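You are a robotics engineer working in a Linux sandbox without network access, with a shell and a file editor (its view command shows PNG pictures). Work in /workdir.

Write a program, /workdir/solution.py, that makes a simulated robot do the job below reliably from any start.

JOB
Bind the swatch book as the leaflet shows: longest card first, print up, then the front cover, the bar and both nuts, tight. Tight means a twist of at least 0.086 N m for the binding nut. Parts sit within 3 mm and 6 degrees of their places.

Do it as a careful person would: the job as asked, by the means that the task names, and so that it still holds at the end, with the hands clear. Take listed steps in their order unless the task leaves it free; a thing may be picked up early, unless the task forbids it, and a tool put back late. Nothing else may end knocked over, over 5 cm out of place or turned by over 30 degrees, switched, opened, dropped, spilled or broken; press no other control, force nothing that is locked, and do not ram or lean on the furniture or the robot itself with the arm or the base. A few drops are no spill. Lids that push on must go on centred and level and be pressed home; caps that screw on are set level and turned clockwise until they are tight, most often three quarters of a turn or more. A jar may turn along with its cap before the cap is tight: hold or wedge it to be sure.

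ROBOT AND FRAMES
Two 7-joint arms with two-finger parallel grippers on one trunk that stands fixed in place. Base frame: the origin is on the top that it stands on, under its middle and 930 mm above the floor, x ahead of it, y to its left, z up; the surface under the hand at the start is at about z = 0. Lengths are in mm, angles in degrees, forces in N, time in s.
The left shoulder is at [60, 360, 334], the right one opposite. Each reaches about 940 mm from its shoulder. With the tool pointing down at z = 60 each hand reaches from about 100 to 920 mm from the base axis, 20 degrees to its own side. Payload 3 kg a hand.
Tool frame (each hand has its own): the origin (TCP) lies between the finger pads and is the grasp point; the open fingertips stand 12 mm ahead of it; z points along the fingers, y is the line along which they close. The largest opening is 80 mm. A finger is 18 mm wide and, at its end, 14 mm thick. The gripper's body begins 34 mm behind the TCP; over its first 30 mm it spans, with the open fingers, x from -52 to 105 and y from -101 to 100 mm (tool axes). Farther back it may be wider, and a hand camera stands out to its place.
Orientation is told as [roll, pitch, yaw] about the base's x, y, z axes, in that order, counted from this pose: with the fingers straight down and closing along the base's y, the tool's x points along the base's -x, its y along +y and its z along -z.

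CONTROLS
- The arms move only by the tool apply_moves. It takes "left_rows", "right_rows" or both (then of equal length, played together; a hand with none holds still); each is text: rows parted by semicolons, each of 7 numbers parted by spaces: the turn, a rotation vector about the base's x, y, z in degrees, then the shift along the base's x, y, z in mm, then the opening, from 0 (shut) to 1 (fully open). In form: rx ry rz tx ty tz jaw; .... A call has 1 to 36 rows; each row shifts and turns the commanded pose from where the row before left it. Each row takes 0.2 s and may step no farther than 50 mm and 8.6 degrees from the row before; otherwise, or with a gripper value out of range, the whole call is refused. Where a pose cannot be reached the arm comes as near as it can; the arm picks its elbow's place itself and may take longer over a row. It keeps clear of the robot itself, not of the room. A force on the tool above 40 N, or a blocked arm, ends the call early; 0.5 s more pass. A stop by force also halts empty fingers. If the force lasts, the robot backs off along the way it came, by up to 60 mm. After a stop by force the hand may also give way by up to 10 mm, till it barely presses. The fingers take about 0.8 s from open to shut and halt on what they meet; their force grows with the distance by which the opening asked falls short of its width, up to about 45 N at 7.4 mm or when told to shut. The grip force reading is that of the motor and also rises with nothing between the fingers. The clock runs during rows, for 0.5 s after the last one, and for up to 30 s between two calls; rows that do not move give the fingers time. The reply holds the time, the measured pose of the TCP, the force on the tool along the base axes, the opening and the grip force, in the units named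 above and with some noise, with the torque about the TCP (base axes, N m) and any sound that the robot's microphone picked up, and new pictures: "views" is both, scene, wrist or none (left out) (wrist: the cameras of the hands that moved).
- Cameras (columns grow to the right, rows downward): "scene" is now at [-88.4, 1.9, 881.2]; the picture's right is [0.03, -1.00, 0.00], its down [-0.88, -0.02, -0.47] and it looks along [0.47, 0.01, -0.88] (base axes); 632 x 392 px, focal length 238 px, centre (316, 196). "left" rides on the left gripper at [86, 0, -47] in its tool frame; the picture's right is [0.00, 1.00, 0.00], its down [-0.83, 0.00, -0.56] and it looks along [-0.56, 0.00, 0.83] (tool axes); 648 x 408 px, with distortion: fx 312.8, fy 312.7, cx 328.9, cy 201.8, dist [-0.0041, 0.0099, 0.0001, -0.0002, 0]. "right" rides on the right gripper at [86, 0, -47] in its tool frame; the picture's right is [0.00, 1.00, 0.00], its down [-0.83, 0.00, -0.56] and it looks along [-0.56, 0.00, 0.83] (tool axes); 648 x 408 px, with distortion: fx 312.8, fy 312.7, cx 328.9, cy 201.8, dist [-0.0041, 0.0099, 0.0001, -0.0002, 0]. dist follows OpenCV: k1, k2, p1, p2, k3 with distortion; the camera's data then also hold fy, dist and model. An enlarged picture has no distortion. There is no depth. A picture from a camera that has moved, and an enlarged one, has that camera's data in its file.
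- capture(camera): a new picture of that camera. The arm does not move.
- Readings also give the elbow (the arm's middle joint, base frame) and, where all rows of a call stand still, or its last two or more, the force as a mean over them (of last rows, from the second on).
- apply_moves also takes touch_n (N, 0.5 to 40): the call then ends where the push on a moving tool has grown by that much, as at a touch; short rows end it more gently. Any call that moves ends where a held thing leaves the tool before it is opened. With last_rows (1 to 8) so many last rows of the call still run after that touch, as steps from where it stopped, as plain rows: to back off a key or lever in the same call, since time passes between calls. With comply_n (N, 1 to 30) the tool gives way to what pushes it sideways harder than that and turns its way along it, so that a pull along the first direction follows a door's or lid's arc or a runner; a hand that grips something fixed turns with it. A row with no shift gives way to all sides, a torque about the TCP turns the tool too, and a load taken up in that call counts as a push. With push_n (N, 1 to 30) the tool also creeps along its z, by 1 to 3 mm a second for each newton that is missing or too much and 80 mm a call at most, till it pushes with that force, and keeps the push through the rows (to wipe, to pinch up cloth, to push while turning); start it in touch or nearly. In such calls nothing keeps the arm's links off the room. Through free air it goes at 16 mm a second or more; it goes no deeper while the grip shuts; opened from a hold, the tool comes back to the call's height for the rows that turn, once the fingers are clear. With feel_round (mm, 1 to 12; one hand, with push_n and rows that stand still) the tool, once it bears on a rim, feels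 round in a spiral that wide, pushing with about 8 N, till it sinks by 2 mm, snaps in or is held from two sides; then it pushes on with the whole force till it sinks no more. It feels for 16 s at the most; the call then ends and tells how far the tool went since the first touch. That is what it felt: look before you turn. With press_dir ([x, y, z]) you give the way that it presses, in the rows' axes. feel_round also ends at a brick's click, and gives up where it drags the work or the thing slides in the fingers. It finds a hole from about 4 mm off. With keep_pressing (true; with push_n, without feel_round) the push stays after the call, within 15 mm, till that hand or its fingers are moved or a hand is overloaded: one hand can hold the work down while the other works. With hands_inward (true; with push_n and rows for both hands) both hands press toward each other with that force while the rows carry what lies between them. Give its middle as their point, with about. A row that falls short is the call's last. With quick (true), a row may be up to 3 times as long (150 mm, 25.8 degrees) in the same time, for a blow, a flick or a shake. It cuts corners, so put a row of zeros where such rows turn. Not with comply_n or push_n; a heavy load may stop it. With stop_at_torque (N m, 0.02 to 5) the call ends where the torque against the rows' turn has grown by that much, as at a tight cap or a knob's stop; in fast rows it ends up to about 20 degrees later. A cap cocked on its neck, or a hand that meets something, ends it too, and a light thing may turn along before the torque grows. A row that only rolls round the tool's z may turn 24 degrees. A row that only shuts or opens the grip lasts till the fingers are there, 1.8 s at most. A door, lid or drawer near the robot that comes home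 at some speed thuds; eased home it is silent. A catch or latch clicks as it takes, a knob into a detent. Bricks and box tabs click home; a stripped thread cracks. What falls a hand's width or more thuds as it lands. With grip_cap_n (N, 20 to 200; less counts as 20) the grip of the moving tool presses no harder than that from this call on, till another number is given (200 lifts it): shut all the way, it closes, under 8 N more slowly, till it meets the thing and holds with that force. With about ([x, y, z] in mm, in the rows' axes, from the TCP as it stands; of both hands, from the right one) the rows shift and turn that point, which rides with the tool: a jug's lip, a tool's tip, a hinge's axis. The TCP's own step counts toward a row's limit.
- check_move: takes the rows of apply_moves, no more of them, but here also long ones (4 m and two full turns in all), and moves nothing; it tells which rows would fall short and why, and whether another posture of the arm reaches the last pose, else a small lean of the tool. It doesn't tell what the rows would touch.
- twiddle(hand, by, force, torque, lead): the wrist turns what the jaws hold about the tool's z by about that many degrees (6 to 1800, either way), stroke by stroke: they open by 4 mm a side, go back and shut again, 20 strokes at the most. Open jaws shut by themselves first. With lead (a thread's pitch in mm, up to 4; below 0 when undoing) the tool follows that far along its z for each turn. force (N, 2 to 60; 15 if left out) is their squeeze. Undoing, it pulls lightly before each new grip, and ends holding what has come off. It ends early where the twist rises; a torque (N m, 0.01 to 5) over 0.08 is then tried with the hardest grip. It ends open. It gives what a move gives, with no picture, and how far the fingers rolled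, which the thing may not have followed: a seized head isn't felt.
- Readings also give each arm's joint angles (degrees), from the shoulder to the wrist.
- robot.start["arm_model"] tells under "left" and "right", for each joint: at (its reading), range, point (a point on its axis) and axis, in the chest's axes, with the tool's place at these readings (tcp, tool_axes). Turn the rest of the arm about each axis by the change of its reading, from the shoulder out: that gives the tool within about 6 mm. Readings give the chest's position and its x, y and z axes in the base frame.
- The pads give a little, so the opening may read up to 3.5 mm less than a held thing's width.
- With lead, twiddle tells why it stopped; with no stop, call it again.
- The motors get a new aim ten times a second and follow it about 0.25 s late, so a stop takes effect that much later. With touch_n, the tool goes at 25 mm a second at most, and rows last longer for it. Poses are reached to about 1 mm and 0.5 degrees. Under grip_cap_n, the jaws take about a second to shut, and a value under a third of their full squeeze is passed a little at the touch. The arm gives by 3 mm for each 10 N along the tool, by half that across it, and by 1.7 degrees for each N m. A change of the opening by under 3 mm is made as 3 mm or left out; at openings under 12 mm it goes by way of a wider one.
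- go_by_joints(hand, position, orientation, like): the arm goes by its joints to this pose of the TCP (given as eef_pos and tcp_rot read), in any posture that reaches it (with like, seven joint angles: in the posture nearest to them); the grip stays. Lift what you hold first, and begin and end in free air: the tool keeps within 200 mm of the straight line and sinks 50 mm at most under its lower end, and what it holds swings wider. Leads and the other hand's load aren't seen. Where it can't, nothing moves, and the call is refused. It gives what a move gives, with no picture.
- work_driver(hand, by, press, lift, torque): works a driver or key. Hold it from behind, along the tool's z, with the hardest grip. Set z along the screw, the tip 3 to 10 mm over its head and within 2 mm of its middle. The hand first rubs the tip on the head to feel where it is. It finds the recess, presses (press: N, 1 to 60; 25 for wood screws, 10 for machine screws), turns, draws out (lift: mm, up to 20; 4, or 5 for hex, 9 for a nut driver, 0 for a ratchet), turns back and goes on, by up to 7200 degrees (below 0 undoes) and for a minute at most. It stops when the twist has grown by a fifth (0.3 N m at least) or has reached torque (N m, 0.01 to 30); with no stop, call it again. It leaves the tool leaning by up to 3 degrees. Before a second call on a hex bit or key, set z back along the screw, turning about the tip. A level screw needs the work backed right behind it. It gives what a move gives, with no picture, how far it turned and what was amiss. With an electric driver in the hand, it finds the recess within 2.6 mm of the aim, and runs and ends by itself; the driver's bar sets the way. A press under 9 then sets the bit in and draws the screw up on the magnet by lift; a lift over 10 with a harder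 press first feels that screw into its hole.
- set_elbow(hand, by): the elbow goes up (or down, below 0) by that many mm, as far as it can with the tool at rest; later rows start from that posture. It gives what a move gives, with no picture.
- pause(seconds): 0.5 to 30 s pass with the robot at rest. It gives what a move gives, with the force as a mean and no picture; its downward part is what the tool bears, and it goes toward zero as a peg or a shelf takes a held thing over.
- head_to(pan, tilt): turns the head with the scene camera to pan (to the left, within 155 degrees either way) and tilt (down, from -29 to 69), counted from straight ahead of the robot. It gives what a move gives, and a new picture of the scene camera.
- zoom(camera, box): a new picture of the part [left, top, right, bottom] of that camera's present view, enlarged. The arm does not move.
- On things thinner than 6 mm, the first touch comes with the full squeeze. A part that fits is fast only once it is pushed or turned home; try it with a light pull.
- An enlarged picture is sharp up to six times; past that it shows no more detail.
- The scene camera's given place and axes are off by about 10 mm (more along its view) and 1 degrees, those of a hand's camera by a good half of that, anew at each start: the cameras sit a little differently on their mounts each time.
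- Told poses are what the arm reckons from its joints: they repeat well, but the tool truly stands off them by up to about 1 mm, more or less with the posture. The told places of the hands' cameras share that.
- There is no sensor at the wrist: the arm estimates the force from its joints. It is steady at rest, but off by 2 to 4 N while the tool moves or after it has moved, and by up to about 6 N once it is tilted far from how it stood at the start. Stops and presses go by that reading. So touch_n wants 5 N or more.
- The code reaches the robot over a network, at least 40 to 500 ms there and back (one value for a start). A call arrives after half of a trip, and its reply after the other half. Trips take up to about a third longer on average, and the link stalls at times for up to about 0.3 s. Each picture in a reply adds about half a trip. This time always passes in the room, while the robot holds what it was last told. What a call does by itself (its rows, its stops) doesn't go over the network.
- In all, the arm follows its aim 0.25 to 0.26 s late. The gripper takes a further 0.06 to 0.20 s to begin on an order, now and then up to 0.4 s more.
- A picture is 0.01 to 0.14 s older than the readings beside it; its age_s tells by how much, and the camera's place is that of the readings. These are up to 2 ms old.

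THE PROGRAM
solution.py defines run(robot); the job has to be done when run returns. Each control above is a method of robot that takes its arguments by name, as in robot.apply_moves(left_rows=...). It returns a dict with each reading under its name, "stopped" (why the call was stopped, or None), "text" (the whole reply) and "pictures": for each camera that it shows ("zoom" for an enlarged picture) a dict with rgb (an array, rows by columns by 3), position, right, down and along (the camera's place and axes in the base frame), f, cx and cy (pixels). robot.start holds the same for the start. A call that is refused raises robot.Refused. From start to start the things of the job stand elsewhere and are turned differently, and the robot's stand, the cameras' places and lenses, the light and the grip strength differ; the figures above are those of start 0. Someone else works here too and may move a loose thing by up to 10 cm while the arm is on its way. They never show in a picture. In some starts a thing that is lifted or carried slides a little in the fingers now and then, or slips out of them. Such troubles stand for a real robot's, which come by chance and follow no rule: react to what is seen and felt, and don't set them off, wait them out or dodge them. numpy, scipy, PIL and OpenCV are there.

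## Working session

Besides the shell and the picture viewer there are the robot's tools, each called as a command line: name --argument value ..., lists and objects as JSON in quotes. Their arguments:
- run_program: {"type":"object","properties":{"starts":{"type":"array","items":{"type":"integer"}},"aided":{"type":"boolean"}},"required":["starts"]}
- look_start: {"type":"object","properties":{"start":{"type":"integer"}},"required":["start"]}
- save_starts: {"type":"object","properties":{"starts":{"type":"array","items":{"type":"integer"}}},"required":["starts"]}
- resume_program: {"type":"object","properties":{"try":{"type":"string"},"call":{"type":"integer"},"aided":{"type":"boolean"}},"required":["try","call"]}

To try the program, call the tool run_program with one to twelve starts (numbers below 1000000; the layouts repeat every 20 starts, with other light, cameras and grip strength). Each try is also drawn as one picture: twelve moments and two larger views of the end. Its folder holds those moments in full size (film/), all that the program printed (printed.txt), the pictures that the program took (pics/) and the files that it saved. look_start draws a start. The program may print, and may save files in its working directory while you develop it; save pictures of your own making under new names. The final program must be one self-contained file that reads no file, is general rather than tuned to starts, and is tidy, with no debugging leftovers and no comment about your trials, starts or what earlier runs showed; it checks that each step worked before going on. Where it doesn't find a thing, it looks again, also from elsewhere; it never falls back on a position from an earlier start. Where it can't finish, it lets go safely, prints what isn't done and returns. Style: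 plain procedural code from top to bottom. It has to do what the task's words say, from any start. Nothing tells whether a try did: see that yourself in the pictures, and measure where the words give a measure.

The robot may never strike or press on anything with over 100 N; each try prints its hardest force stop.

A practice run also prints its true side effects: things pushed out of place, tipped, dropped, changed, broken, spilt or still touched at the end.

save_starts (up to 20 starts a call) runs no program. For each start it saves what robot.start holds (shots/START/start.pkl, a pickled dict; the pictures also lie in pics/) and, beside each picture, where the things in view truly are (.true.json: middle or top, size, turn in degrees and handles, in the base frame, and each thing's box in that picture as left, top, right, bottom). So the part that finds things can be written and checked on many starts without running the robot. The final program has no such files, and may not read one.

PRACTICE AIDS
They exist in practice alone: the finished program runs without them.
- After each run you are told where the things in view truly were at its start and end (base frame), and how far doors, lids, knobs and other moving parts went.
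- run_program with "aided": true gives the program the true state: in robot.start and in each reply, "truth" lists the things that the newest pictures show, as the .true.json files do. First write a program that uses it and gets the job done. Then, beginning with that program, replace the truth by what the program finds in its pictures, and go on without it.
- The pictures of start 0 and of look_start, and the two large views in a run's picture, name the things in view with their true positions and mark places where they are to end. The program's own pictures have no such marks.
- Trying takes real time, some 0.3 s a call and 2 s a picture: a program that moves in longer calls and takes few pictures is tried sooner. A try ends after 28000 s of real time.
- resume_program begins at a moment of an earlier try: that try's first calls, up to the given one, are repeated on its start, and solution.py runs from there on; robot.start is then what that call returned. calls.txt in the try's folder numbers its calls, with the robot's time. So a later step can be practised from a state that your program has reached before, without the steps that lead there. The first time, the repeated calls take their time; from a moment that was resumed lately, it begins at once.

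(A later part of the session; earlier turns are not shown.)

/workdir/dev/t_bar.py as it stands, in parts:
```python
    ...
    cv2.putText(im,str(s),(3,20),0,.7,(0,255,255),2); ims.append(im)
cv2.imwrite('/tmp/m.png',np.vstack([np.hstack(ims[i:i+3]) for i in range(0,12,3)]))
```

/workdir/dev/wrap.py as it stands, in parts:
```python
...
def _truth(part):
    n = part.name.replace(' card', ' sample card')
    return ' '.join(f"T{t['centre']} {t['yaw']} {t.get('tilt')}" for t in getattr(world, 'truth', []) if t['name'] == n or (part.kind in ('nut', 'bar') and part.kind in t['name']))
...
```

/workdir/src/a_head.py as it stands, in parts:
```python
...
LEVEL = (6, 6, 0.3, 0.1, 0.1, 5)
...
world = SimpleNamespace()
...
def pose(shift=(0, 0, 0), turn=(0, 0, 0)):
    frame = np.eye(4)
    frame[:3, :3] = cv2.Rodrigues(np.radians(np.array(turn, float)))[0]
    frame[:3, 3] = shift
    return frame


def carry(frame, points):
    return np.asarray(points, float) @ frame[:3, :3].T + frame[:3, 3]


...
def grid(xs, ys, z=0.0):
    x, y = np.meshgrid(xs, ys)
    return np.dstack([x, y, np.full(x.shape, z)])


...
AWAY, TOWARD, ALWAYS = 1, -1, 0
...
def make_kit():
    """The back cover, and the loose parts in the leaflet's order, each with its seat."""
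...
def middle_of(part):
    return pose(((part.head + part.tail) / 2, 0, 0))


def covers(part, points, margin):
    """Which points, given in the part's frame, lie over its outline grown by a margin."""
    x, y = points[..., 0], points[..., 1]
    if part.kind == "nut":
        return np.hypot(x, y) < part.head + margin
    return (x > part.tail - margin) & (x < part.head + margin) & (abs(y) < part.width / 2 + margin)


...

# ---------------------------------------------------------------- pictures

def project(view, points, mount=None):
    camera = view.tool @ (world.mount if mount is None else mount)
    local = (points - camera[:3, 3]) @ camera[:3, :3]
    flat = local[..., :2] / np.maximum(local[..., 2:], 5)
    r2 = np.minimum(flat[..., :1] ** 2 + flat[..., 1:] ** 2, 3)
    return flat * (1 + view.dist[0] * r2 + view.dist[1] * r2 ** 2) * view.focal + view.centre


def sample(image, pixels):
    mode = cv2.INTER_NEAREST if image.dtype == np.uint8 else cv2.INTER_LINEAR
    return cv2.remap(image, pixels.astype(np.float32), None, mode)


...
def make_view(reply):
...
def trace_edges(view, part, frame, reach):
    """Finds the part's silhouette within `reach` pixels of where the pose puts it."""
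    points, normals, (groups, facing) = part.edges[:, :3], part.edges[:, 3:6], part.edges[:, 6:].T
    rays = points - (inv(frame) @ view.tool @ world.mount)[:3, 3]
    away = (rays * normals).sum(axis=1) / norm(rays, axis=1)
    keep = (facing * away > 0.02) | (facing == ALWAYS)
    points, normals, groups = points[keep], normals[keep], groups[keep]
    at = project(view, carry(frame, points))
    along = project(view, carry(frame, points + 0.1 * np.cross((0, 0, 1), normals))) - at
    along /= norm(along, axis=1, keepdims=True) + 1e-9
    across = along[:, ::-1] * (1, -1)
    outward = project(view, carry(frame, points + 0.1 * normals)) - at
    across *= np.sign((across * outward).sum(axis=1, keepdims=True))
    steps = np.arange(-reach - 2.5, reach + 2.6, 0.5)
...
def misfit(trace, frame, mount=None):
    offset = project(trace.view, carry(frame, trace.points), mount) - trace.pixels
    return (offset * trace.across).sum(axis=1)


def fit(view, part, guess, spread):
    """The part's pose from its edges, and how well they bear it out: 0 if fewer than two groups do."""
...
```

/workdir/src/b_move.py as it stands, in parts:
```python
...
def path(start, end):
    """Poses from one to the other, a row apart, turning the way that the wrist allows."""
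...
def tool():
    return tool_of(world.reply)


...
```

View /workdir/runs/015_start44/film.png

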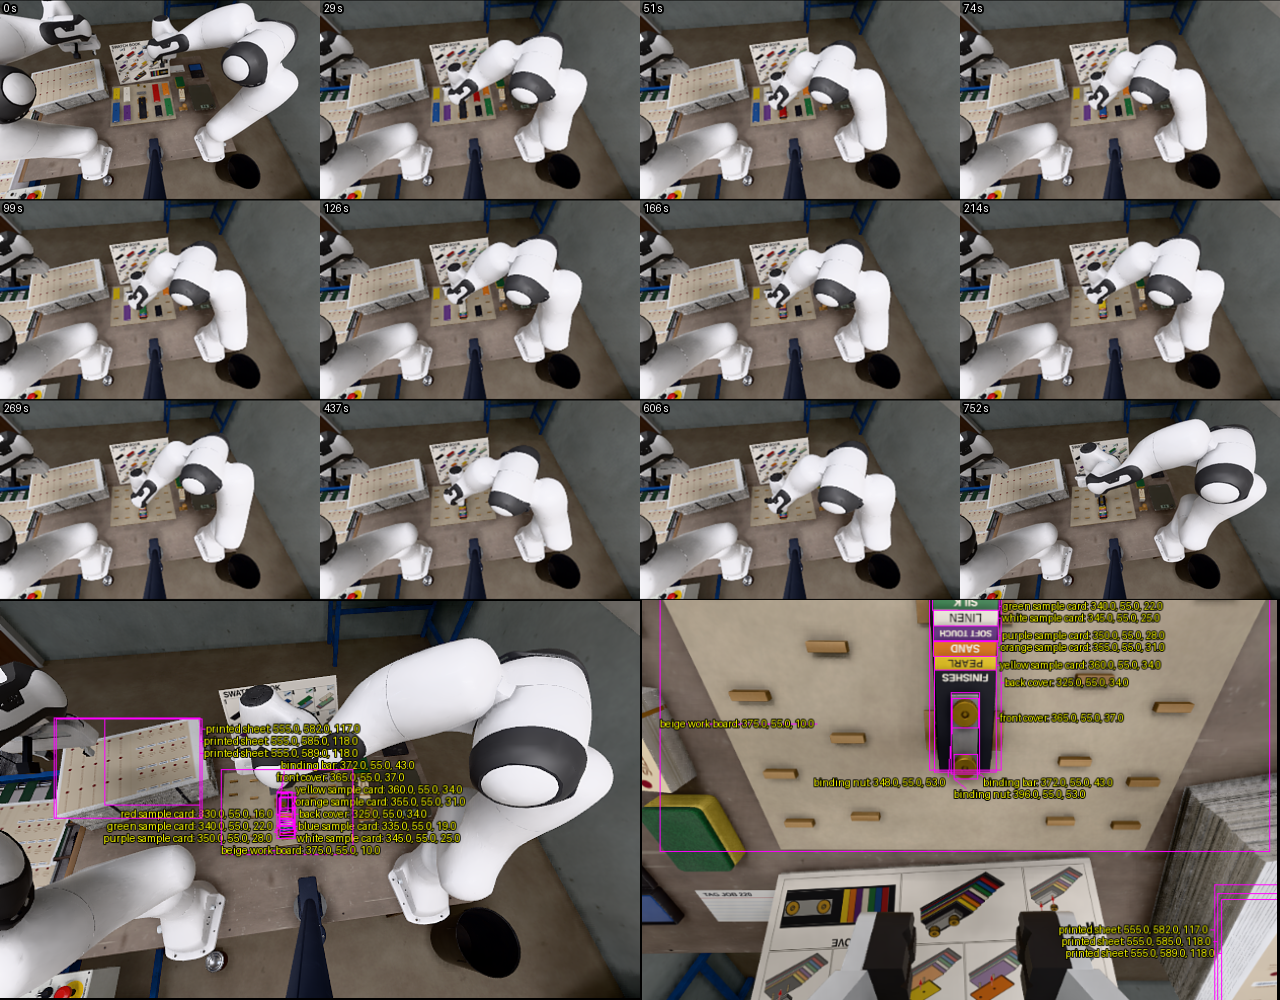

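```bash
cd /workdir && export OMP_NUM_THREADS=1 && cat > dev/rp.py <<'EOF'
"""offline helpers on logged tries"""
import sys,pickle,time,os,re
os.system("cd /workdir; cat src/a_head.py src/b_move.py > /tmp/sol.py"); sys.path.insert(0,"/tmp")
from sol import *
import sol
np.set_printoptions(precision=2,suppress=True,linewidth=200)
def load(run):
    d=pickle.load(open(f'/workdir/runs/{run}/log.pkl','rb'))
    w=d['world']; world.mount=w['mount']; world.zone=w['zone']; world.tall=w['tall']
    world.back,world.parts=make_kit(); world.back.pose=w['back'].pose
    return d
def rep(d,n):
    r=dict(d['log'][n-1][2]); pic=dict(r['pictures']['right']); pic['rgb']=cv2.imdecode(pic['rgb'],1); r['pictures']={'right':pic}; return r
def vw(d,n):
    r=rep(d,n); v=make_view(r); v.rgb=r['pictures']['right']['rgb']; v.truth=r.get('truth',[]); v.n=n; return v
def part_named(n): return next(p for p in [world.back]+world.parts if p.name.startswith(n))
def true_pose(v,p,near=None):
    n=p.name.replace(' card',' sample card')
    ts=[t for t in v.truth if t['name']==n or (p.kind in('nut','bar') and p.kind in t['name'])]
    if not ts: return None
    t=ts[0] if near is None else min(ts,key=lambda t:norm(np.array(t['centre'][:2])-near[:2]))
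    return pose(np.array(t['centre'])+(0,0,p.thick/2),(0,0,0 if p.kind=='nut' else t['yaw']+90))@inv(middle_of(p))
PAL=np.uint8([(170,160,140),(60,55,50),(110,90,80),(200,150,90),(150,110,0),(130,140,170),(0,0,0),(255,0,0),(0,60,255),(0,200,0),(255,255,255),(160,0,220),(255,130,0),(255,255,0)])
def overlay(v,p=None,frame=None,k=1.5,reach=3,labels=False):
    rgb=PAL[v.labels]*v.clear[...,None] if labels else v.rgb
    im=cv2.resize(np.ascontiguousarray(rgb[...,::-1]),None,fx=k,fy=k,interpolation=cv2.INTER_CUBIC)
    if frame is not None:
        t=trace_edges(v,p,frame,reach)
        for q in project(v,carry(frame,t.points)): cv2.circle(im,tuple(np.round((q+.5)*k-.5).astype(int)),1,(255,255,0),-1)
        for q in t.pixels: cv2.circle(im,tuple(np.round((q+.5)*k-.5).astype(int)),1,(0,0,255),-1)
    cv2.putText(im,f'#{v.n}',(3,18),0,.6,(0,255,255),2)
    return im
def sheet(ims,cols,out='/tmp/m.png'):
    while len(ims)%cols: ims.append(0*ims[0])
    cv2.imwrite(out,np.vstack([np.hstack(ims[i:i+cols]) for i in range(0,len(ims),cols)]))
EOF
grep -n -B1 'white card None' runs/015_start43/trace.txt | grep '#' | cut -c1-60 | head -3; cat > /tmp/t.py <<'EOF'
import sys; sys.path.insert(0,'dev')
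from rp import *
d=load('015_start43'); p=part_named('white')
L=open('runs/015_start43/trace.txt').read().split('\n')
ns=[int(L[i-1].split()[0][1:]) for i,l in enumerate(L) if 'track white card None' in l][:2]
ims=[]
for n in ns:
    v=vw(d,n); g=true_pose(v,p); f,s=fit(v,p,g,LEVEL); print(n,s,f[:3,3]); ims+=[overlay(v,p,f,1.2),overlay(v,k=1.2,labels=True)]
sheet(ims,2)
EOF
python3 /tmp/t.py
```

```text
109-#65 110.1 apply_m 1 {'views': 'wrist'} [487.6, 116.7, 25
122-#73 127.9 apply_m 1 {'views': 'wrist'} [355.5, 4.8, 75.4
135-#81 140.7 apply_m 1 {'views': 'wrist'} [460.0, 117.3, 25
65 0.0 [477.44 117.01  22.16]
73 0.0 [371.27   5.01  71.41]
```

View /tmp/m.png

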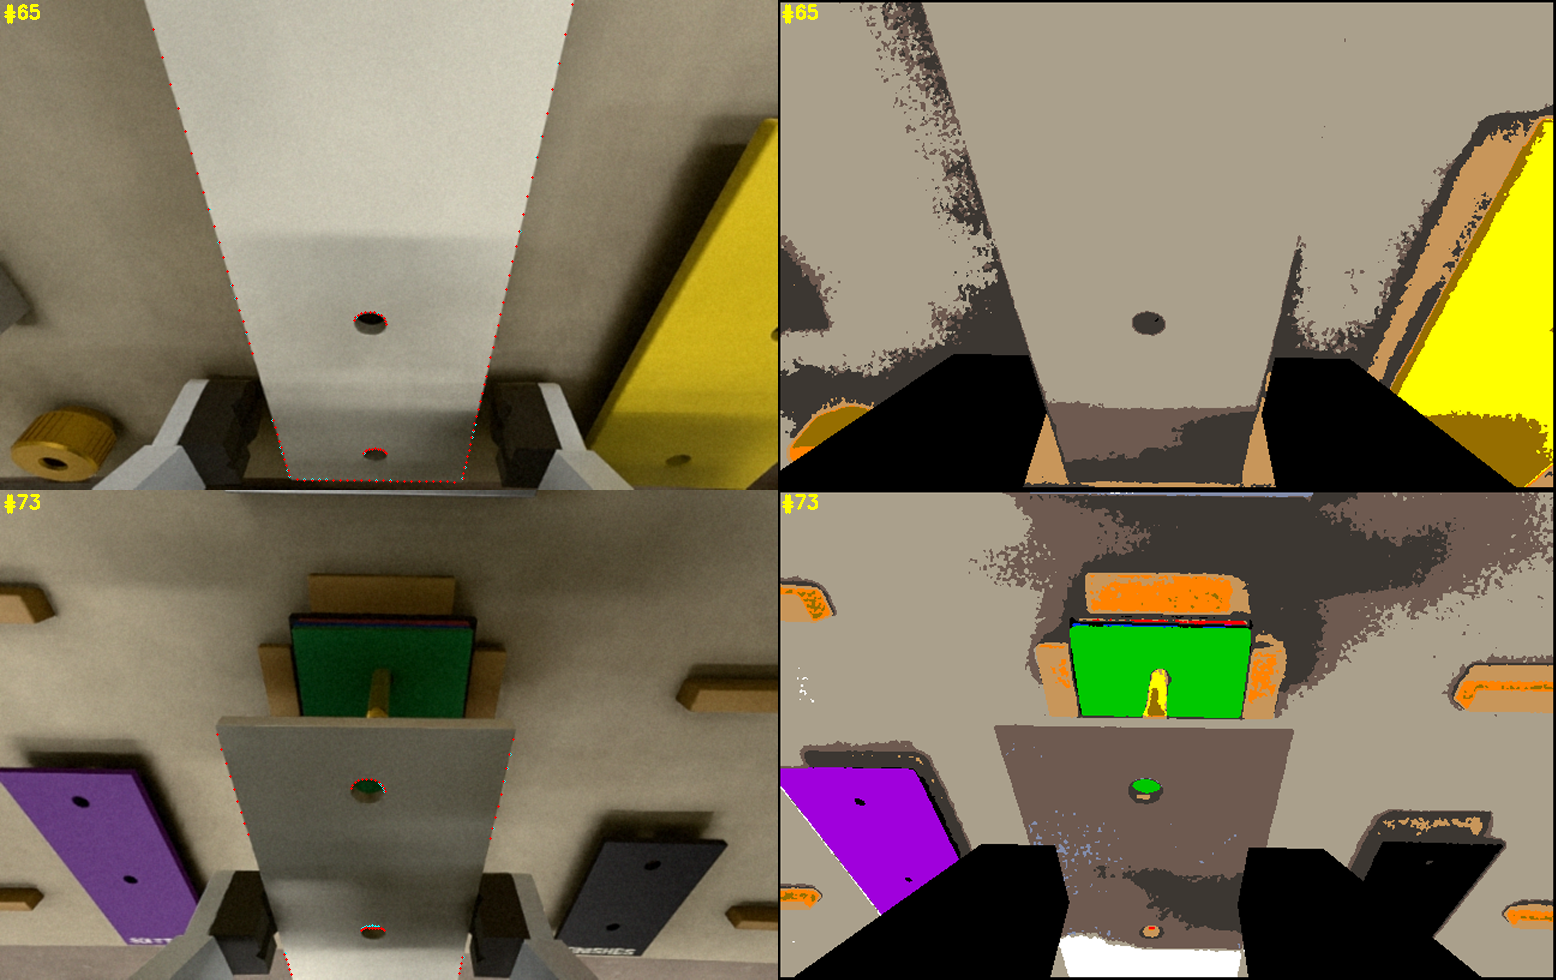

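```bash
cd /workdir && export OMP_NUM_THREADS=1 && cat > /tmp/t.py <<'EOF'
import sys; sys.path.insert(0,'dev')
from rp import *
M=np.float32([[1/3,1,-.5],[1/3,-1,-.5],[1/3,0,1]])
from collections import defaultdict
for run in ('014_start40','015_start41','015_start42','015_start43','015_start44'):
    d=load(run); L=open(f'runs/{run}/trace.txt').read().split('\n'); n=0; S=defaultdict(list); B=[]; done=set()
    for l in L:
        if l.startswith('#'): n=int(l.split()[0][1:])
        m=re.match(r'\s+track (\w+)',l)
        if m and n not in done and m[1]!='back':
            done.add(n); p=part_named(m[1]); v=vw(d,n); g=true_pose(v,p,v.tool[:3,3])
            if g is None: continue
            tones=v.log@M
            spots=carry(world.zone,grid(np.arange(-150,151,4),np.arange(-200,201,4))); px=project(v,spots); ok=sample(v.clear,px)>0
            eye=(v.tool@world.mount)[:3,3]
            for q in [world.back]+world.parts:
                gq=true_pose(v,q)
                if gq is not None:
                    th=spots+(spots-eye)*(gq[2,3]-11)/(spots-eye)[...,2:]; ok&=~covers(q,carry(inv(gq),th),8)
            b=np.median(sample(tones,px)[ok],0); B.append(b)
            px=project(v,carry(g,p.face[None])); t=np.median(sample(tones,px)[sample(v.clear,px)>0],0)
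            S[p.colour].append(t)
    B=np.array(B); b0=np.median(B,0); print(run,'board',b0,'min',B.min(0)-b0,'max',B.max(0)-b0)
    for c,t in S.items():
        t=np.array(t)-b0; h=np.degrees(np.arctan2(t[:,2],t[:,1])); r=norm(t[:,1:],axis=1); h=np.where(h<-150,h+360,h)
        print(f'   {c:7s} L {t[:,0].min():.2f}..{t[:,0].max():.2f} hue {h.min():.0f}..{h.max():.0f} chroma {r.min():.2f}..{r.max():.2f}',end=' |' if c in('red','green','purple','yellow','steel') else '\n')
    print()
EOF
python3 /tmp/t.py
```

```text
014_start40 board [ 4.98  0.04 -0.15] min [-0.33 -0.   -0.  ] max [0.09 0.   0.01]
   red     L -0.89..-0.82 hue -28..-26 chroma 1.11..1.54 |   blue    L -0.76..-0.43 hue 125..126 chroma 1.14..1.18

015_start41 board [ 5.01  0.08 -0.2 ] min [-0.35 -0.   -0.04] max [0.19 0.01 0.01]
   red     L -0.97..-0.87 hue -29..-27 chroma 1.42..1.57 |   blue    L -0.61..-0.41 hue 124..126 chroma 1.14..1.21
   green   L -0.98..-0.56 hue 175..177 chroma 0.81..0.92 |   white   L 0.17..0.41 hue 115..116 chroma 0.10..0.11
   purple  L -0.57..-0.26 hue 57..60 chroma 0.67..0.75 |   orange  L -0.65..-0.24 hue -69..-67 chroma 1.14..1.26
   yellow  L -0.40..-0.16 hue -87..-85 chroma 0.67..1.26 |   black   L -1.52..-0.95 hue 105..107 chroma 0.20..0.26
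   steel   L -0.40..-0.12 hue 110..112 chroma 0.13..0.22 |   brass   L -0.99..-0.64 hue -82..-81 chroma 0.91..1.13

015_start42 board [ 5.    0.09 -0.18] min [-0.52 -0.   -0.04] max [0.19 0.01 0.01]
   red     L -0.94..-0.89 hue -27..-26 chroma 1.27..1.54 |   blue    L -0.62..-0.46 hue 124..126 chroma 1.14..1.22
   green   L -0.89..-0.49 hue 175..176 chroma 0.81..0.88 |   white   L 0.15..0.40 hue 116..117 chroma 0.10..0.11
   purple  L -0.59..-0.31 hue 57..60 chroma 0.68..0.75 |   orange  L -0.67..-0.27 hue -69..-67 chroma 1.12..1.22
   yellow  L -0.44..-0.14 hue -87..-85 chroma 0.64..1.23 |   black   L -1.36..-0.97 hue 102..105 chroma 0.20..0.27
   steel   L -0.36..-0.05 hue 109..112 chroma 0.13..0.22 |   brass   L -0.79..-0.57 hue -82..-80 chroma 1.00..1.20

015_start43 board [ 4.99  0.07 -0.21] min [-0.74 -0.   -0.2 ] max [0.17 0.04 0.01]
   red     L -0.93..-0.85 hue -32..-29 chroma 1.17..1.51 |   blue    L -0.70..-0.41 hue 124..126 chroma 1.15..1.21
   green   L -0.84..-0.50 hue 177..178 chroma 0.82..0.87 |   white   L -0.41..0.43 hue 115..140 chroma 0.05..0.12

015_start44 board [ 5.07  0.08 -0.16] min [-0.38 -0.01 -0.05] max [0.17 0.01 0.01]
   red     L -0.99..-0.79 hue -27..-25 chroma 1.16..1.60 |   blue    L -0.73..-0.40 hue 124..127 chroma 1.14..1.22
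   green   L -0.87..-0.60 hue 174..175 chroma 0.76..0.82 |   white   L 0.05..0.33 hue 116..117 chroma 0.10..0.11
   purple  L -0.62..-0.34 hue 56..60 chroma 0.66..0.78 |   orange  L -0.53..-0.31 hue -68..-66 chroma 1.09..1.20
   yellow  L -0.65..-0.15 hue -87..-86 chroma 0.79..1.21 |   black   L -1.40..-0.99 hue 102..104 chroma 0.22..0.30
   steel   L -0.37..-0.06 hue 107..113 chroma 0.12..0.21 |   brass   L -0.90..-0.39 hue -82..-73 chroma 0.50..1.21
```

```bash
cd /workdir && sed -n '/^#146 /,/^#236 /p' runs/015_start44/trace.txt | sed 's/apply_m //; s/(right hand).*//; s/{.views.: .wrist.}/V/; s/{.touch_n.: 8.0}/T/; s/ F \[[^]]*\]//; s/(0\.[0-9]s)//; s/  */ /g' | grep -v ' V ' | cut -c1-150
```

```text
 track front cover [364.9 55.4 38.2] [-0. 0. 0.1] T[365.0, 55.0, 37.0] -90.0 0 
 place =========== front cover True book [372.3 55.5 15. ] [0. 0. 0.2] 
 choose_grip [0. 0. 5.9] [ 0. 10. 90.] 
#147 240.6 4 [449.6, 56.0, 89.1] [0.0, 10.0, -0.4] w 80.0 
 track bar [449.9 55.4 18.7] [ 0. -0. -89.9] T[450.0, 55.0, 15.0] 0.0 0 
 choose_grip [0. 0. 6.1] [ 0. 10. 90.] 
#149 245.1 2 T [450.3, 55.3, 30.9] [-0.2, 10.1, 0.1] w 80.0 stopped in row 2 
#150 246.2 1 T [450.6, 55.4, 30.8] [-0.2, 10.1, 0.1] w 80.0 stopped in row 1 
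 track bar None T[435.0, 9.0, 15.0] 0.0 0 
 choose_grip [0. 0. 6.1] [ 0. 10. 90.] 
#152 248.7 4 [449.5, 55.1, 89.3] [-0.1, 10.0, 0.1] w 80.0 
 track bar None T[435.0, 9.0, 15.0] 0.0 0 
 hunt bar [434.3 9.5 20.2] [ 1. 1.7 -89.2] T[435.0, 9.0, 15.0] 0.0 0 
 choose_grip [0. 0. 5.5] [ 0. -0. 90.] 
#154 251.3 2 [434.4, 9.3, 89.3] [1.8, -1.1, 0.6] w 80.0 
 track bar [434.7 9. 19.1] [ 1. 1.7 -88.8] T[435.0, 9.0, 15.0] 0.0 0 
 choose_grip [0. 0. 6.1] [ 0. -0. 90.] 
#156 255.5 2 T [434.6, 8.7, 25.5] [1.6, -0.9, 1.4] w 80.0 
 track bar [435.6 9.4 18.3] [ 0.1 0. -90.2] T[435.0, 9.0, 15.0] 0.0 0 
#158 258.1 1 {'grip_cap_n': 20} [434.4, 8.6, 25.5] [1.5, -0.9, 1.4] w 71.8 
#159 261.1 2 T [433.8, 9.0, 83.2] [1.5, -0.9, 1.4] w 71.8 
#160 264.2 12 [373.2, 54.2, 82.7] [1.8, -0.7, 91.7] w 71.8 
 track bar [372.7 55. 75.7] [-0.1 0.2 0.7] T[373.0, 55.0, 72.0] 91.0 1 
 measure_held [ 0.5 -0.7 7.1] [ 1.6 -0.8 90.9] 
#162 266.8 1 T [372.9, 55.0, 66.3] [1.5, -0.9, 91.2] w 71.8 
 track bar [372.4 55.9 59.3] [ 0.1 -0.1 0.5] T[373.0, 55.0, 56.0] 91.0 0 
 measure_held [ 0.5 -0.8 7.1] [ 1.6 -0.8 90.7] 
#164 269.1 1 T [373.2, 55.3, 59.6] [1.5, -0.9, 91.2] w 71.8 stopped in row 1 
#165 270.0 1 T [372.1, 54.5, 54.4] [1.5, -0.9, 91.2] w 71.8 
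 track bar [371.7 55.3 47.7] [ 0.1 -0.1 1.4] T[372.0, 55.0, 44.0] 91.0 1 
 measure_held [ 0.4 -0.8 6.9] [ 1.6 -0.8 89.8] 
#167 272.1 1 [372.2, 54.5, 54.5] [1.5, -0.9, 91.2] w 80.0 
 choose_grip [0. 0. 5.5] [ 0. -0. 90.] 
#168 273.6 4 [372.4, 55.3, 116.6] [0.1, -0.1, 89.8] w 80.0 
 track bar [372.1 54.7 46.1] [-0. 0. 0.8] T[372.0, 55.0, 42.0] 91.0 0 
 place =========== bar True book [372.3 55.5 15. ] [0. 0. 0.2] (1.1s)
 choose_grip [0. 0. 2.5] [ 0. -0. 0.] 
#170 278.1 14 [501.1, 23.4, 89.3] [0.2, 0.3, 0.1] w 31.8 
 track outer nut [504.6 27.2 23.4] [-0. 0. 3.7] T[523.0, 75.0, 17.0] 78.0 0 T[505.0, 27.0, 17.0] -90.0 0 
 choose_grip [0. 0. 2.5] [ 0. -0. 0.] 
#172 280.2 1 [503.6, 27.3, 89.1] [-0.4, 0.1, 3.9] w 31.8 
#173 283.4 2 T [505.7, 26.9, 26.0] [0.2, 0.0, 3.3] w 31.8 
 track outer nut [504. 27.1 23.2] [-0. 0. 0.] T[523.0, 75.0, 17.0] 78.0 0 T[505.0, 27.0, 17.0] -90.0 0 
#175 286.3 1 {'grip_cap_n': 20} [505.6, 26.8, 25.7] [0.1, 0.0, 3.3] w 19.2 
#176 289.4 2 T [504.9, 27.0, 83.1] [0.1, 0.0, 3.3] w 19.2 
#177 290.7 3 [397.8, 55.7, 82.5] [0.2, -0.3, 3.7] w 19.2 
 track outer nut [396.7 55.6 79.9] [ 0.1 -0.2 0.5] T[523.0, 75.0, 17.0] 78.0 0 T[398.0, 55.0, 74.0] -90.0 0 
 measure_held [1.5 0.1 2.5] [ 0.1 -0. 3.3] 
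#179 293.4 1 T [397.9, 56.2, 70.7] [0.2, -0.2, 3.3] w 19.2 stopped in row 1 
#180 294.2 1 T [397.6, 54.9, 66.9] [0.2, -0.1, 3.3] w 19.2 
 track outer nut [398.5 54.9 63.7] [ 0.1 -0.1 -1.4] T[523.0, 75.0, 17.0] 78.0 0 T[397.0, 55.0, 60.0] -92.0 11 
 measure_held [-0.8 0. 3.1] [ 0.1 -0.1 4.7] 
#182 296.3 1 [397.7, 54.9, 66.8] [0.2, -0.2, 3.3] w 32.2 
 choose_grip [0. 0. 2.5] [ 0. -0. 0.] 
#183 297.8 4 [396.1, 55.6, 132.3] [0.0, 0.0, 0.3] w 32.2 
 track outer nut [394.8 54.9 64.8] [0. 0. 4.1] T[523.0, 75.0, 17.0] 78.0 0 T[396.0, 55.0, 58.0] -98.0 0 
 place =========== outer nut True book [372.3 55.5 15. ] [0. 0. 0.2] 
#185 299.7 1 [396.2, 55.3, 130.9] [0.0, 0.1, 0.4] w 32.2 
#187 304.1 2 {'touch_n': 8.0, 'grip_cap_n': 200} [396.3, 55.6, 64.5] [-0.1, 0.1, -0.1] w 32.2 
#188 366.9 twiddle {'by': 1800, 'force': 40, 'torque': 0.16, 'lead': 0.8} [395.4, 55.8, 62.1] [0.0, 0.3, -90.4] w 30.8 ['fingers rolled: 990.0']
#189 370.6 15 [396.9, 56.2, 129.4] [-0.3, 0.0, 0.4] w 30.8 
#191 374.9 2 {'touch_n': 8.0, 'grip_cap_n': 200} [396.4, 55.5, 63.2] [0.2, 0.0, 0.2] w 30.8 
#192 437.2 twiddle {'by': 1800, 'force': 40, 'torque': 0.16, 'lead': 0.8} [396.3, 54.9, 61.4] [-0.2, 0.4, -90.6] w 29.8 ['fingers rolled: 990.0']
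#193 440.9 15 [396.1, 56.0, 126.1] [-0.2, 0.1, 0.5] w 32.8 
#195 445.2 2 {'touch_n': 8.0, 'grip_cap_n': 200} [396.4, 55.9, 61.6] [0.2, 0.1, 0.3] w 32.8 
#196 470.6 twiddle {'by': 1800, 'force': 40, 'torque': 0.16, 'lead': 0.8} [396.2, 55.1, 60.9] [-0.2, -0.1, 52.7] w 29.8 the twist at the wrist rose to
#197 473.2 10 [396.5, 54.8, 124.7] [0.0, 0.1, -0.1] w 32.8 
 tighten =========== outer nut True [396.2 55.1 58.1] [-0. 0. 0.2] T[523.0, 75.0, 17.0] 78.0 0 T[396.0, 55.0, 53.0] -112.0 0 
 choose_grip [0. 0. 2.5] [ 0. -0. 0.] 
#199 476.2 6 [520.8, 71.2, 89.6] [0.0, 0.1, 0.1] w 32.8 
 track inner nut [522.3 75.2 23.4] [-0. 0. 4.2] T[523.0, 75.0, 17.0] 78.0 0 T[396.0, 55.0, 53.0] -112.0 0 
 choose_grip [0. 0. 2.5] [ 0. -0. 0.] 
#201 478.2 1 [521.6, 74.6, 89.5] [-0.1, -0.4, 4.3] w 32.8 
#202 481.4 2 T [522.0, 75.8, 26.2] [0.0, 0.0, 4.2] w 32.8 
 track inner nut [521.2 75. 23.4] [0. 0. 9.7] T[523.0, 75.0, 17.0] 78.0 0 T[396.0, 55.0, 53.0] -112.0 0 
 choose_grip [0. 0. 2.5] [ 0. -0. 0.] 
#204 483.9 4 [521.7, 74.7, 89.5] [0.0, 0.1, 9.7] w 32.8 
 track inner nut [522.1 74.9 23.7] [0. 0. 9.8] T[523.0, 75.0, 17.0] 78.0 0 T[396.0, 55.0, 53.0] -112.0 0 
 choose_grip [0. 0. 2.5] [ 0. -0. 0.] 
#206 488.2 2 T [521.7, 75.1, 26.4] [0.0, 0.1, 9.7] w 32.8 
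 track inner nut [521.9 74.9 23.5] [-0. 0. 3.4] T[523.0, 75.0, 17.0] 78.0 0 T[396.0, 55.0, 53.0] -112.0 0 
 choose_grip [0. 0. 2.5] [ 0. -0. 0.] 
#208 490.8 4 [522.0, 75.0, 90.0] [0.1, -0.1, 3.2] w 32.8 
 track inner nut [522.1 75.2 23.7] [-0. 0. 3.6] T[523.0, 75.0, 17.0] 78.0 0 T[396.0, 55.0, 53.0] -112.0 0 
 choose_grip [0. 0. 2.5] [ 0. -0. 0.] 
#210 495.1 2 T [522.2, 74.6, 26.2] [0.1, -0.1, 3.4] w 32.8 
 track inner nut [521. 75. 23.6] [-0. 0. -6.4] T[523.0, 75.0, 17.0] 78.0 0 T[396.0, 55.0, 53.0] -112.0 0 
 choose_grip [0. 0. 2.5] [ 0. -0. 0.] 
#212 498.0 5 [521.1, 74.9, 90.1] [0.0, 0.1, -6.3] w 32.8 
 track inner nut [521.9 75.2 23.9] [-0. 0.1 -5.8] T[523.0, 75.0, 17.0] 78.0 0 T[396.0, 55.0, 53.0] -112.0 0 
 choose_grip [0. 0. 2.5] [ 0. -0. 0.] 
#214 502.4 2 T [522.0, 75.6, 25.7] [0.0, 0.1, -5.7] w 32.8 
 track inner nut [520.8 75.4 23.8] [ -0. 0.1 -17. ] T[523.0, 75.0, 17.0] 78.0 0 T[396.0, 55.0, 53.0] -112.0 0 
 choose_grip [0. 0. 2.5] [ 0. -0. 30.] 
#216 505.4 6 [520.8, 75.6, 90.6] [-0.4, 0.1, 13.0] w 32.8 
 track inner nut [521.7 75.3 23.9] [ -0. 0.1 -17. ] T[523.0, 75.0, 17.0] 78.0 0 T[396.0, 55.0, 53.0] -112.0 0 
 choose_grip [0. 0. 2.5] [ 0. -0. 30.] 
#218 509.7 2 T [522.0, 74.6, 25.7] [0.1, 0.3, 13.3] w 32.8 
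 track inner nut [520.2 74.4 24. ] [ -0. 0.1 -12.1] T[523.0, 75.0, 17.0] 78.0 0 T[396.0, 55.0, 53.0] -112.0 0 
#220 512.2 1 {'grip_cap_n': 20} [522.0, 74.6, 26.0] [0.1, 0.3, 13.3] w 19.2 
#221 515.2 2 T [521.7, 74.6, 83.1] [0.1, 0.3, 13.3] w 19.2 
#222 517.4 5 [349.7, 56.7, 82.1] [0.0, 0.3, 25.6] w 19.0 
 track inner nut [349.1 56.3 79.4] [-0.1 0.1 0.7] T[351.0, 57.0, 73.0] 95.0 0 T[396.0, 55.0, 53.0] -112.0 0 
 measure_held [0.7 0.3 2.6] [ 0.1 0.2 24.9] 
#224 520.0 1 T [349.9, 56.0, 71.7] [0.0, 0.3, 25.1] w 19.0 stopped in row 1 
#225 521.1 1 T [349.7, 56.5, 71.4] [0.0, 0.2, 25.1] w 19.0 stopped in row 1 
#226 525.8 4 {'push_n': 5, 'feel_round': 2, 'press_dir': [0, 0, -1]} [346.6, 54.1, 65.6] [0.1, 0.0, 25.1] w 19.0 stopped in row 4 
 track inner nut [347.5 54.6 63.1] [ 0.1 -0.2 0.2] T[348.0, 54.0, 57.0] 99.0 0 T[396.0, 54.0, 53.0] -112.0 0 
 measure_held [-0.9 -0.5 2.5] [ 0.1 0.2 24.9] 
#228 528.0 1 [346.5, 54.0, 65.5] [0.1, 0.0, 25.1] w 32.0 
 choose_grip [0. 0. 2.5] [ 0. -0. 0.] 
#229 530.1 7 [348.1, 55.6, 131.7] [-0.1, -0.1, 0.0] w 32.0 
 track inner nut [346.1 54.7 64.9] [-0. 0. 3.6] T[348.0, 54.0, 57.0] 99.0 0 T[396.0, 54.0, 53.0] -112.0 0 
 choose_grip [0. 0. 2.5] [ 0. -0. 0.] 
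#231 532.1 1 [346.3, 55.1, 131.6] [0.0, -0.2, 3.6] w 32.0 
#232 535.4 2 T [346.3, 54.9, 67.4] [0.1, 0.4, 3.5] w 32.0 
 track inner nut [344.4 54.5 64.7] [-0. 0. 8.9] T[348.0, 54.0, 57.0] 99.0 0 T[396.0, 54.0, 53.0] -112.0 0 
 choose_grip [0. 0. 2.5] [ 0. -0. 0.] 
#234 537.9 4 [344.9, 54.3, 131.5] [0.0, -0.1, 9.0] w 32.0 
 track inner nut [346.4 54.5 64.5] [-0. 0.1 9.8] T[348.0, 54.0, 57.0] 99.0 0 T[396.0, 54.0, 53.0] -112.0 0 
 place =========== inner nut True book [372.3 55.5 15. ] [0. 0. 0.2] (1.5s)
#236 540.1 2 [348.1, 55.0, 131.0] [0.0, -0.1, 0.4] w 32.0 
```

```bash
cd /workdir && export OMP_NUM_THREADS=1 && cat > /tmp/t.py <<'EOF'
import sys; sys.path.insert(0,'dev')
from rp import *
d=load('015_start41')
print([ (i+1,t['yaw']) for i,(n,k,r) in enumerate(d['log']) for t in r.get('truth',[]) if 'nut' in t['name'] and abs(t['centre'][0]-396)<3 and 'right' in r.get('pictures',{})])
ims=[]
for run,ns in (('015_start44',(171,174,178,223,186)),('015_start41',None)):
    d=load(run); p=part_named('outer')
    if ns is None:
        L=open(f'runs/{run}/trace.txt').read().split('\n'); ns=[int(L[i-1].split()[0][1:]) for i,l in enumerate(L) if 'track outer nut' in l][:5]
    for n in ns:
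        v=vw(d,n); g=true_pose(v,p,v.tool[:3,3]); f,s=fit(v,p,g,(6,6,.3,.1,.1,.01)); print(run,n,g[:3,3],f[:3,3]-g[:3,3],round(s,2))
        c=project(v,carry(g,[0,0,-4])).astype(int); k=4; im=overlay(v,p,f,k,3); im=cv2.copyMakeBorder(im,200,200,200,200,0)
        ims.append(im[200+k*(c[1]-48):200+k*(c[1]+48),200+k*(c[0]-48):200+k*(c[0]+48)])
sheet(ims,5)
EOF
python3 /tmp/t.py
```

```text
[(172, -90.0), (174, -89.0), (177, -89.0), (179, -89.0), (183, -9.0), (187, 66.0), (191, -167.0), (193, -167.0), (196, -167.0), (200, -161.0), (203, -153.0), (206, -146.0), (208, -146.0), (212, -109.0), (216, -109.0), (220, -109.0), (222, -109.0), (226, -112.0), (228, -112.0), (232, -112.0)]
015_start44 171 [505.  27.  23.] [-0.49  0.16  0.43] 0.97
015_start44 174 [505.  27.  23.] [-0.66  0.07 -0.04] 0.77
015_start44 178 [398.  55.  80.] [-1.52  0.62 -0.03] 0.67
015_start44 223 [351.  57.  79.] [-1.12 -0.3  -0.08] 0.79
015_start44 186 [396.  55.  64.] [-0.59 -0.36 -0.13] 0.98
015_start41 165 [505. -73.  23.] [-0.46  0.02  0.2 ] 0.84
015_start41 168 [505. -73.  23.] [-0.27  0.06 -0.07] 0.86
015_start41 172 [397. -45.  80.] [-0.29  0.17  0.41] 0.87
015_start41 174 [397. -45.  64.] [-1.55  0.38 -0.15] 0.93
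015_start41 177 [397. -45.  64.] [-1.46  0.44 -0.03] 0.89
```

View /tmp/m.png

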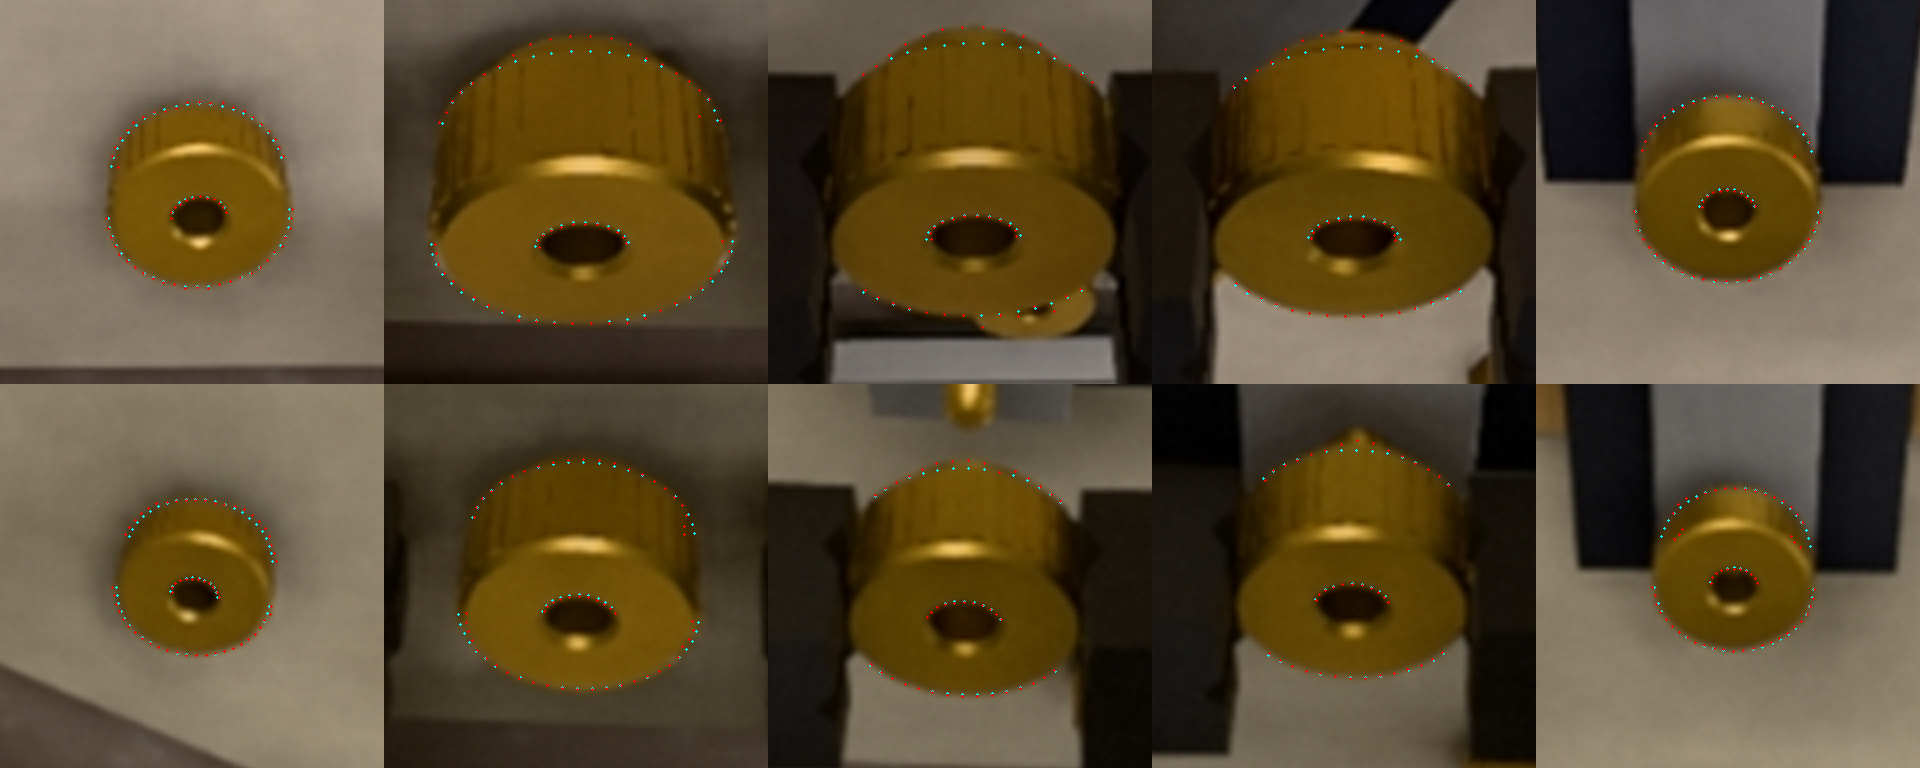

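```bash
cd /workdir && export OMP_NUM_THREADS=1 && python3 - <<'EOF'
s=open('src/a_head.py').read()
s=s.replace("keep = (facing * away > 0.02) | (facing == ALWAYS)","keep = (facing == ALWAYS) | ((facing * away > 0.02) & (away > -0.72))  # else a collar juts out")
open('src/a_head.py','w').write(s)
EOF
cat > /tmp/t.py <<'EOF'
import sys; sys.path.insert(0,'dev')
from rp import *
from scipy.optimize import least_squares
data=[]
for run in ('015_start41','015_start42','015_start44'):
    d=load(run); p=part_named('outer'); L=open(f'runs/{run}/trace.txt').read().split('\n'); groups={}
    for i,l in enumerate(L):
        if re.match(r'\s+track \w+ nut',l):
            n=int(L[i-1].split()[0][1:]); v=vw(d,n); g=true_pose(v,p,v.tool[:3,3])
            if g[2,3]==23: groups.setdefault(tuple(g[:3,3]),[]).append(v)
    for c,vs in groups.items():
        g=pose(c); ts=[]
        for v in vs[:2]:
            f,s=fit(v,p,g,(6,6,.3,.1,.1,.01)); t=trace_edges(v,p,f,2); t.P0=t.points.copy(); ts.append(t); print(run,v.n,f[:3,3]-c,round(s,2))
        data.append((g,world.mount,ts))
def mis(x):
    r=[]
    for k,(g,m,ts) in enumerate(data):
        for t in ts:
            P=t.P0.copy(); G=t.groups.astype(int); R=norm(P[:,:2],axis=1)
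            P[:,:2]*=(1+x[G]/R)[:,None]; P[:,2]+=x[3+G]; t.points=P
            r.append(misfit(t,g@pose((x[6+2*k],x[7+2*k],0)),m))
    return np.concatenate(r)
o=least_squares(mis,np.zeros(6+2*len(data)),loss='cauchy',f_scale=.4); print('dr',o.x[:3],'dz',o.x[3:6],'xy',o.x[6:].reshape(-1,2).T,np.median(abs(o.fun)),np.median(abs(mis(o.x*0))))
EOF
python3 /tmp/t.py
```

```text
015_start41 165 [-0.46  0.02  0.2 ] 0.84
015_start41 168 [-0.2   0.05 -0.11] 0.87
015_start41 193 [-0.99  0.83  0.35] 0.85
015_start41 196 [-0.5   0.31  0.01] 0.93
015_start42 166 [-0.41  0.47  0.38] 0.87
015_start42 169 [-0.24  0.59  0.09] 0.92
015_start42 194 [-0.38  0.69  0.11] 0.85
015_start42 197 [-0.21  0.34  0.04] 0.97
015_start44 171 [-0.49  0.16  0.43] 0.97
015_start44 174 [-0.57  0.07 -0.07] 0.87
015_start44 200 [-0.72  0.2   0.43] 0.96
015_start44 203 [-0.67  0.1  -0.21] 0.93
dr [0.06 0.27 0.01] dz [-0.36 -0.21 -0.22] xy [[ 0.1  -0.17  0.35  0.33 -0.   -0.26]
 [ 0.11  0.18  0.55  0.32  0.13  0.13]] 0.30575008418903865 0.8018854854394718
```

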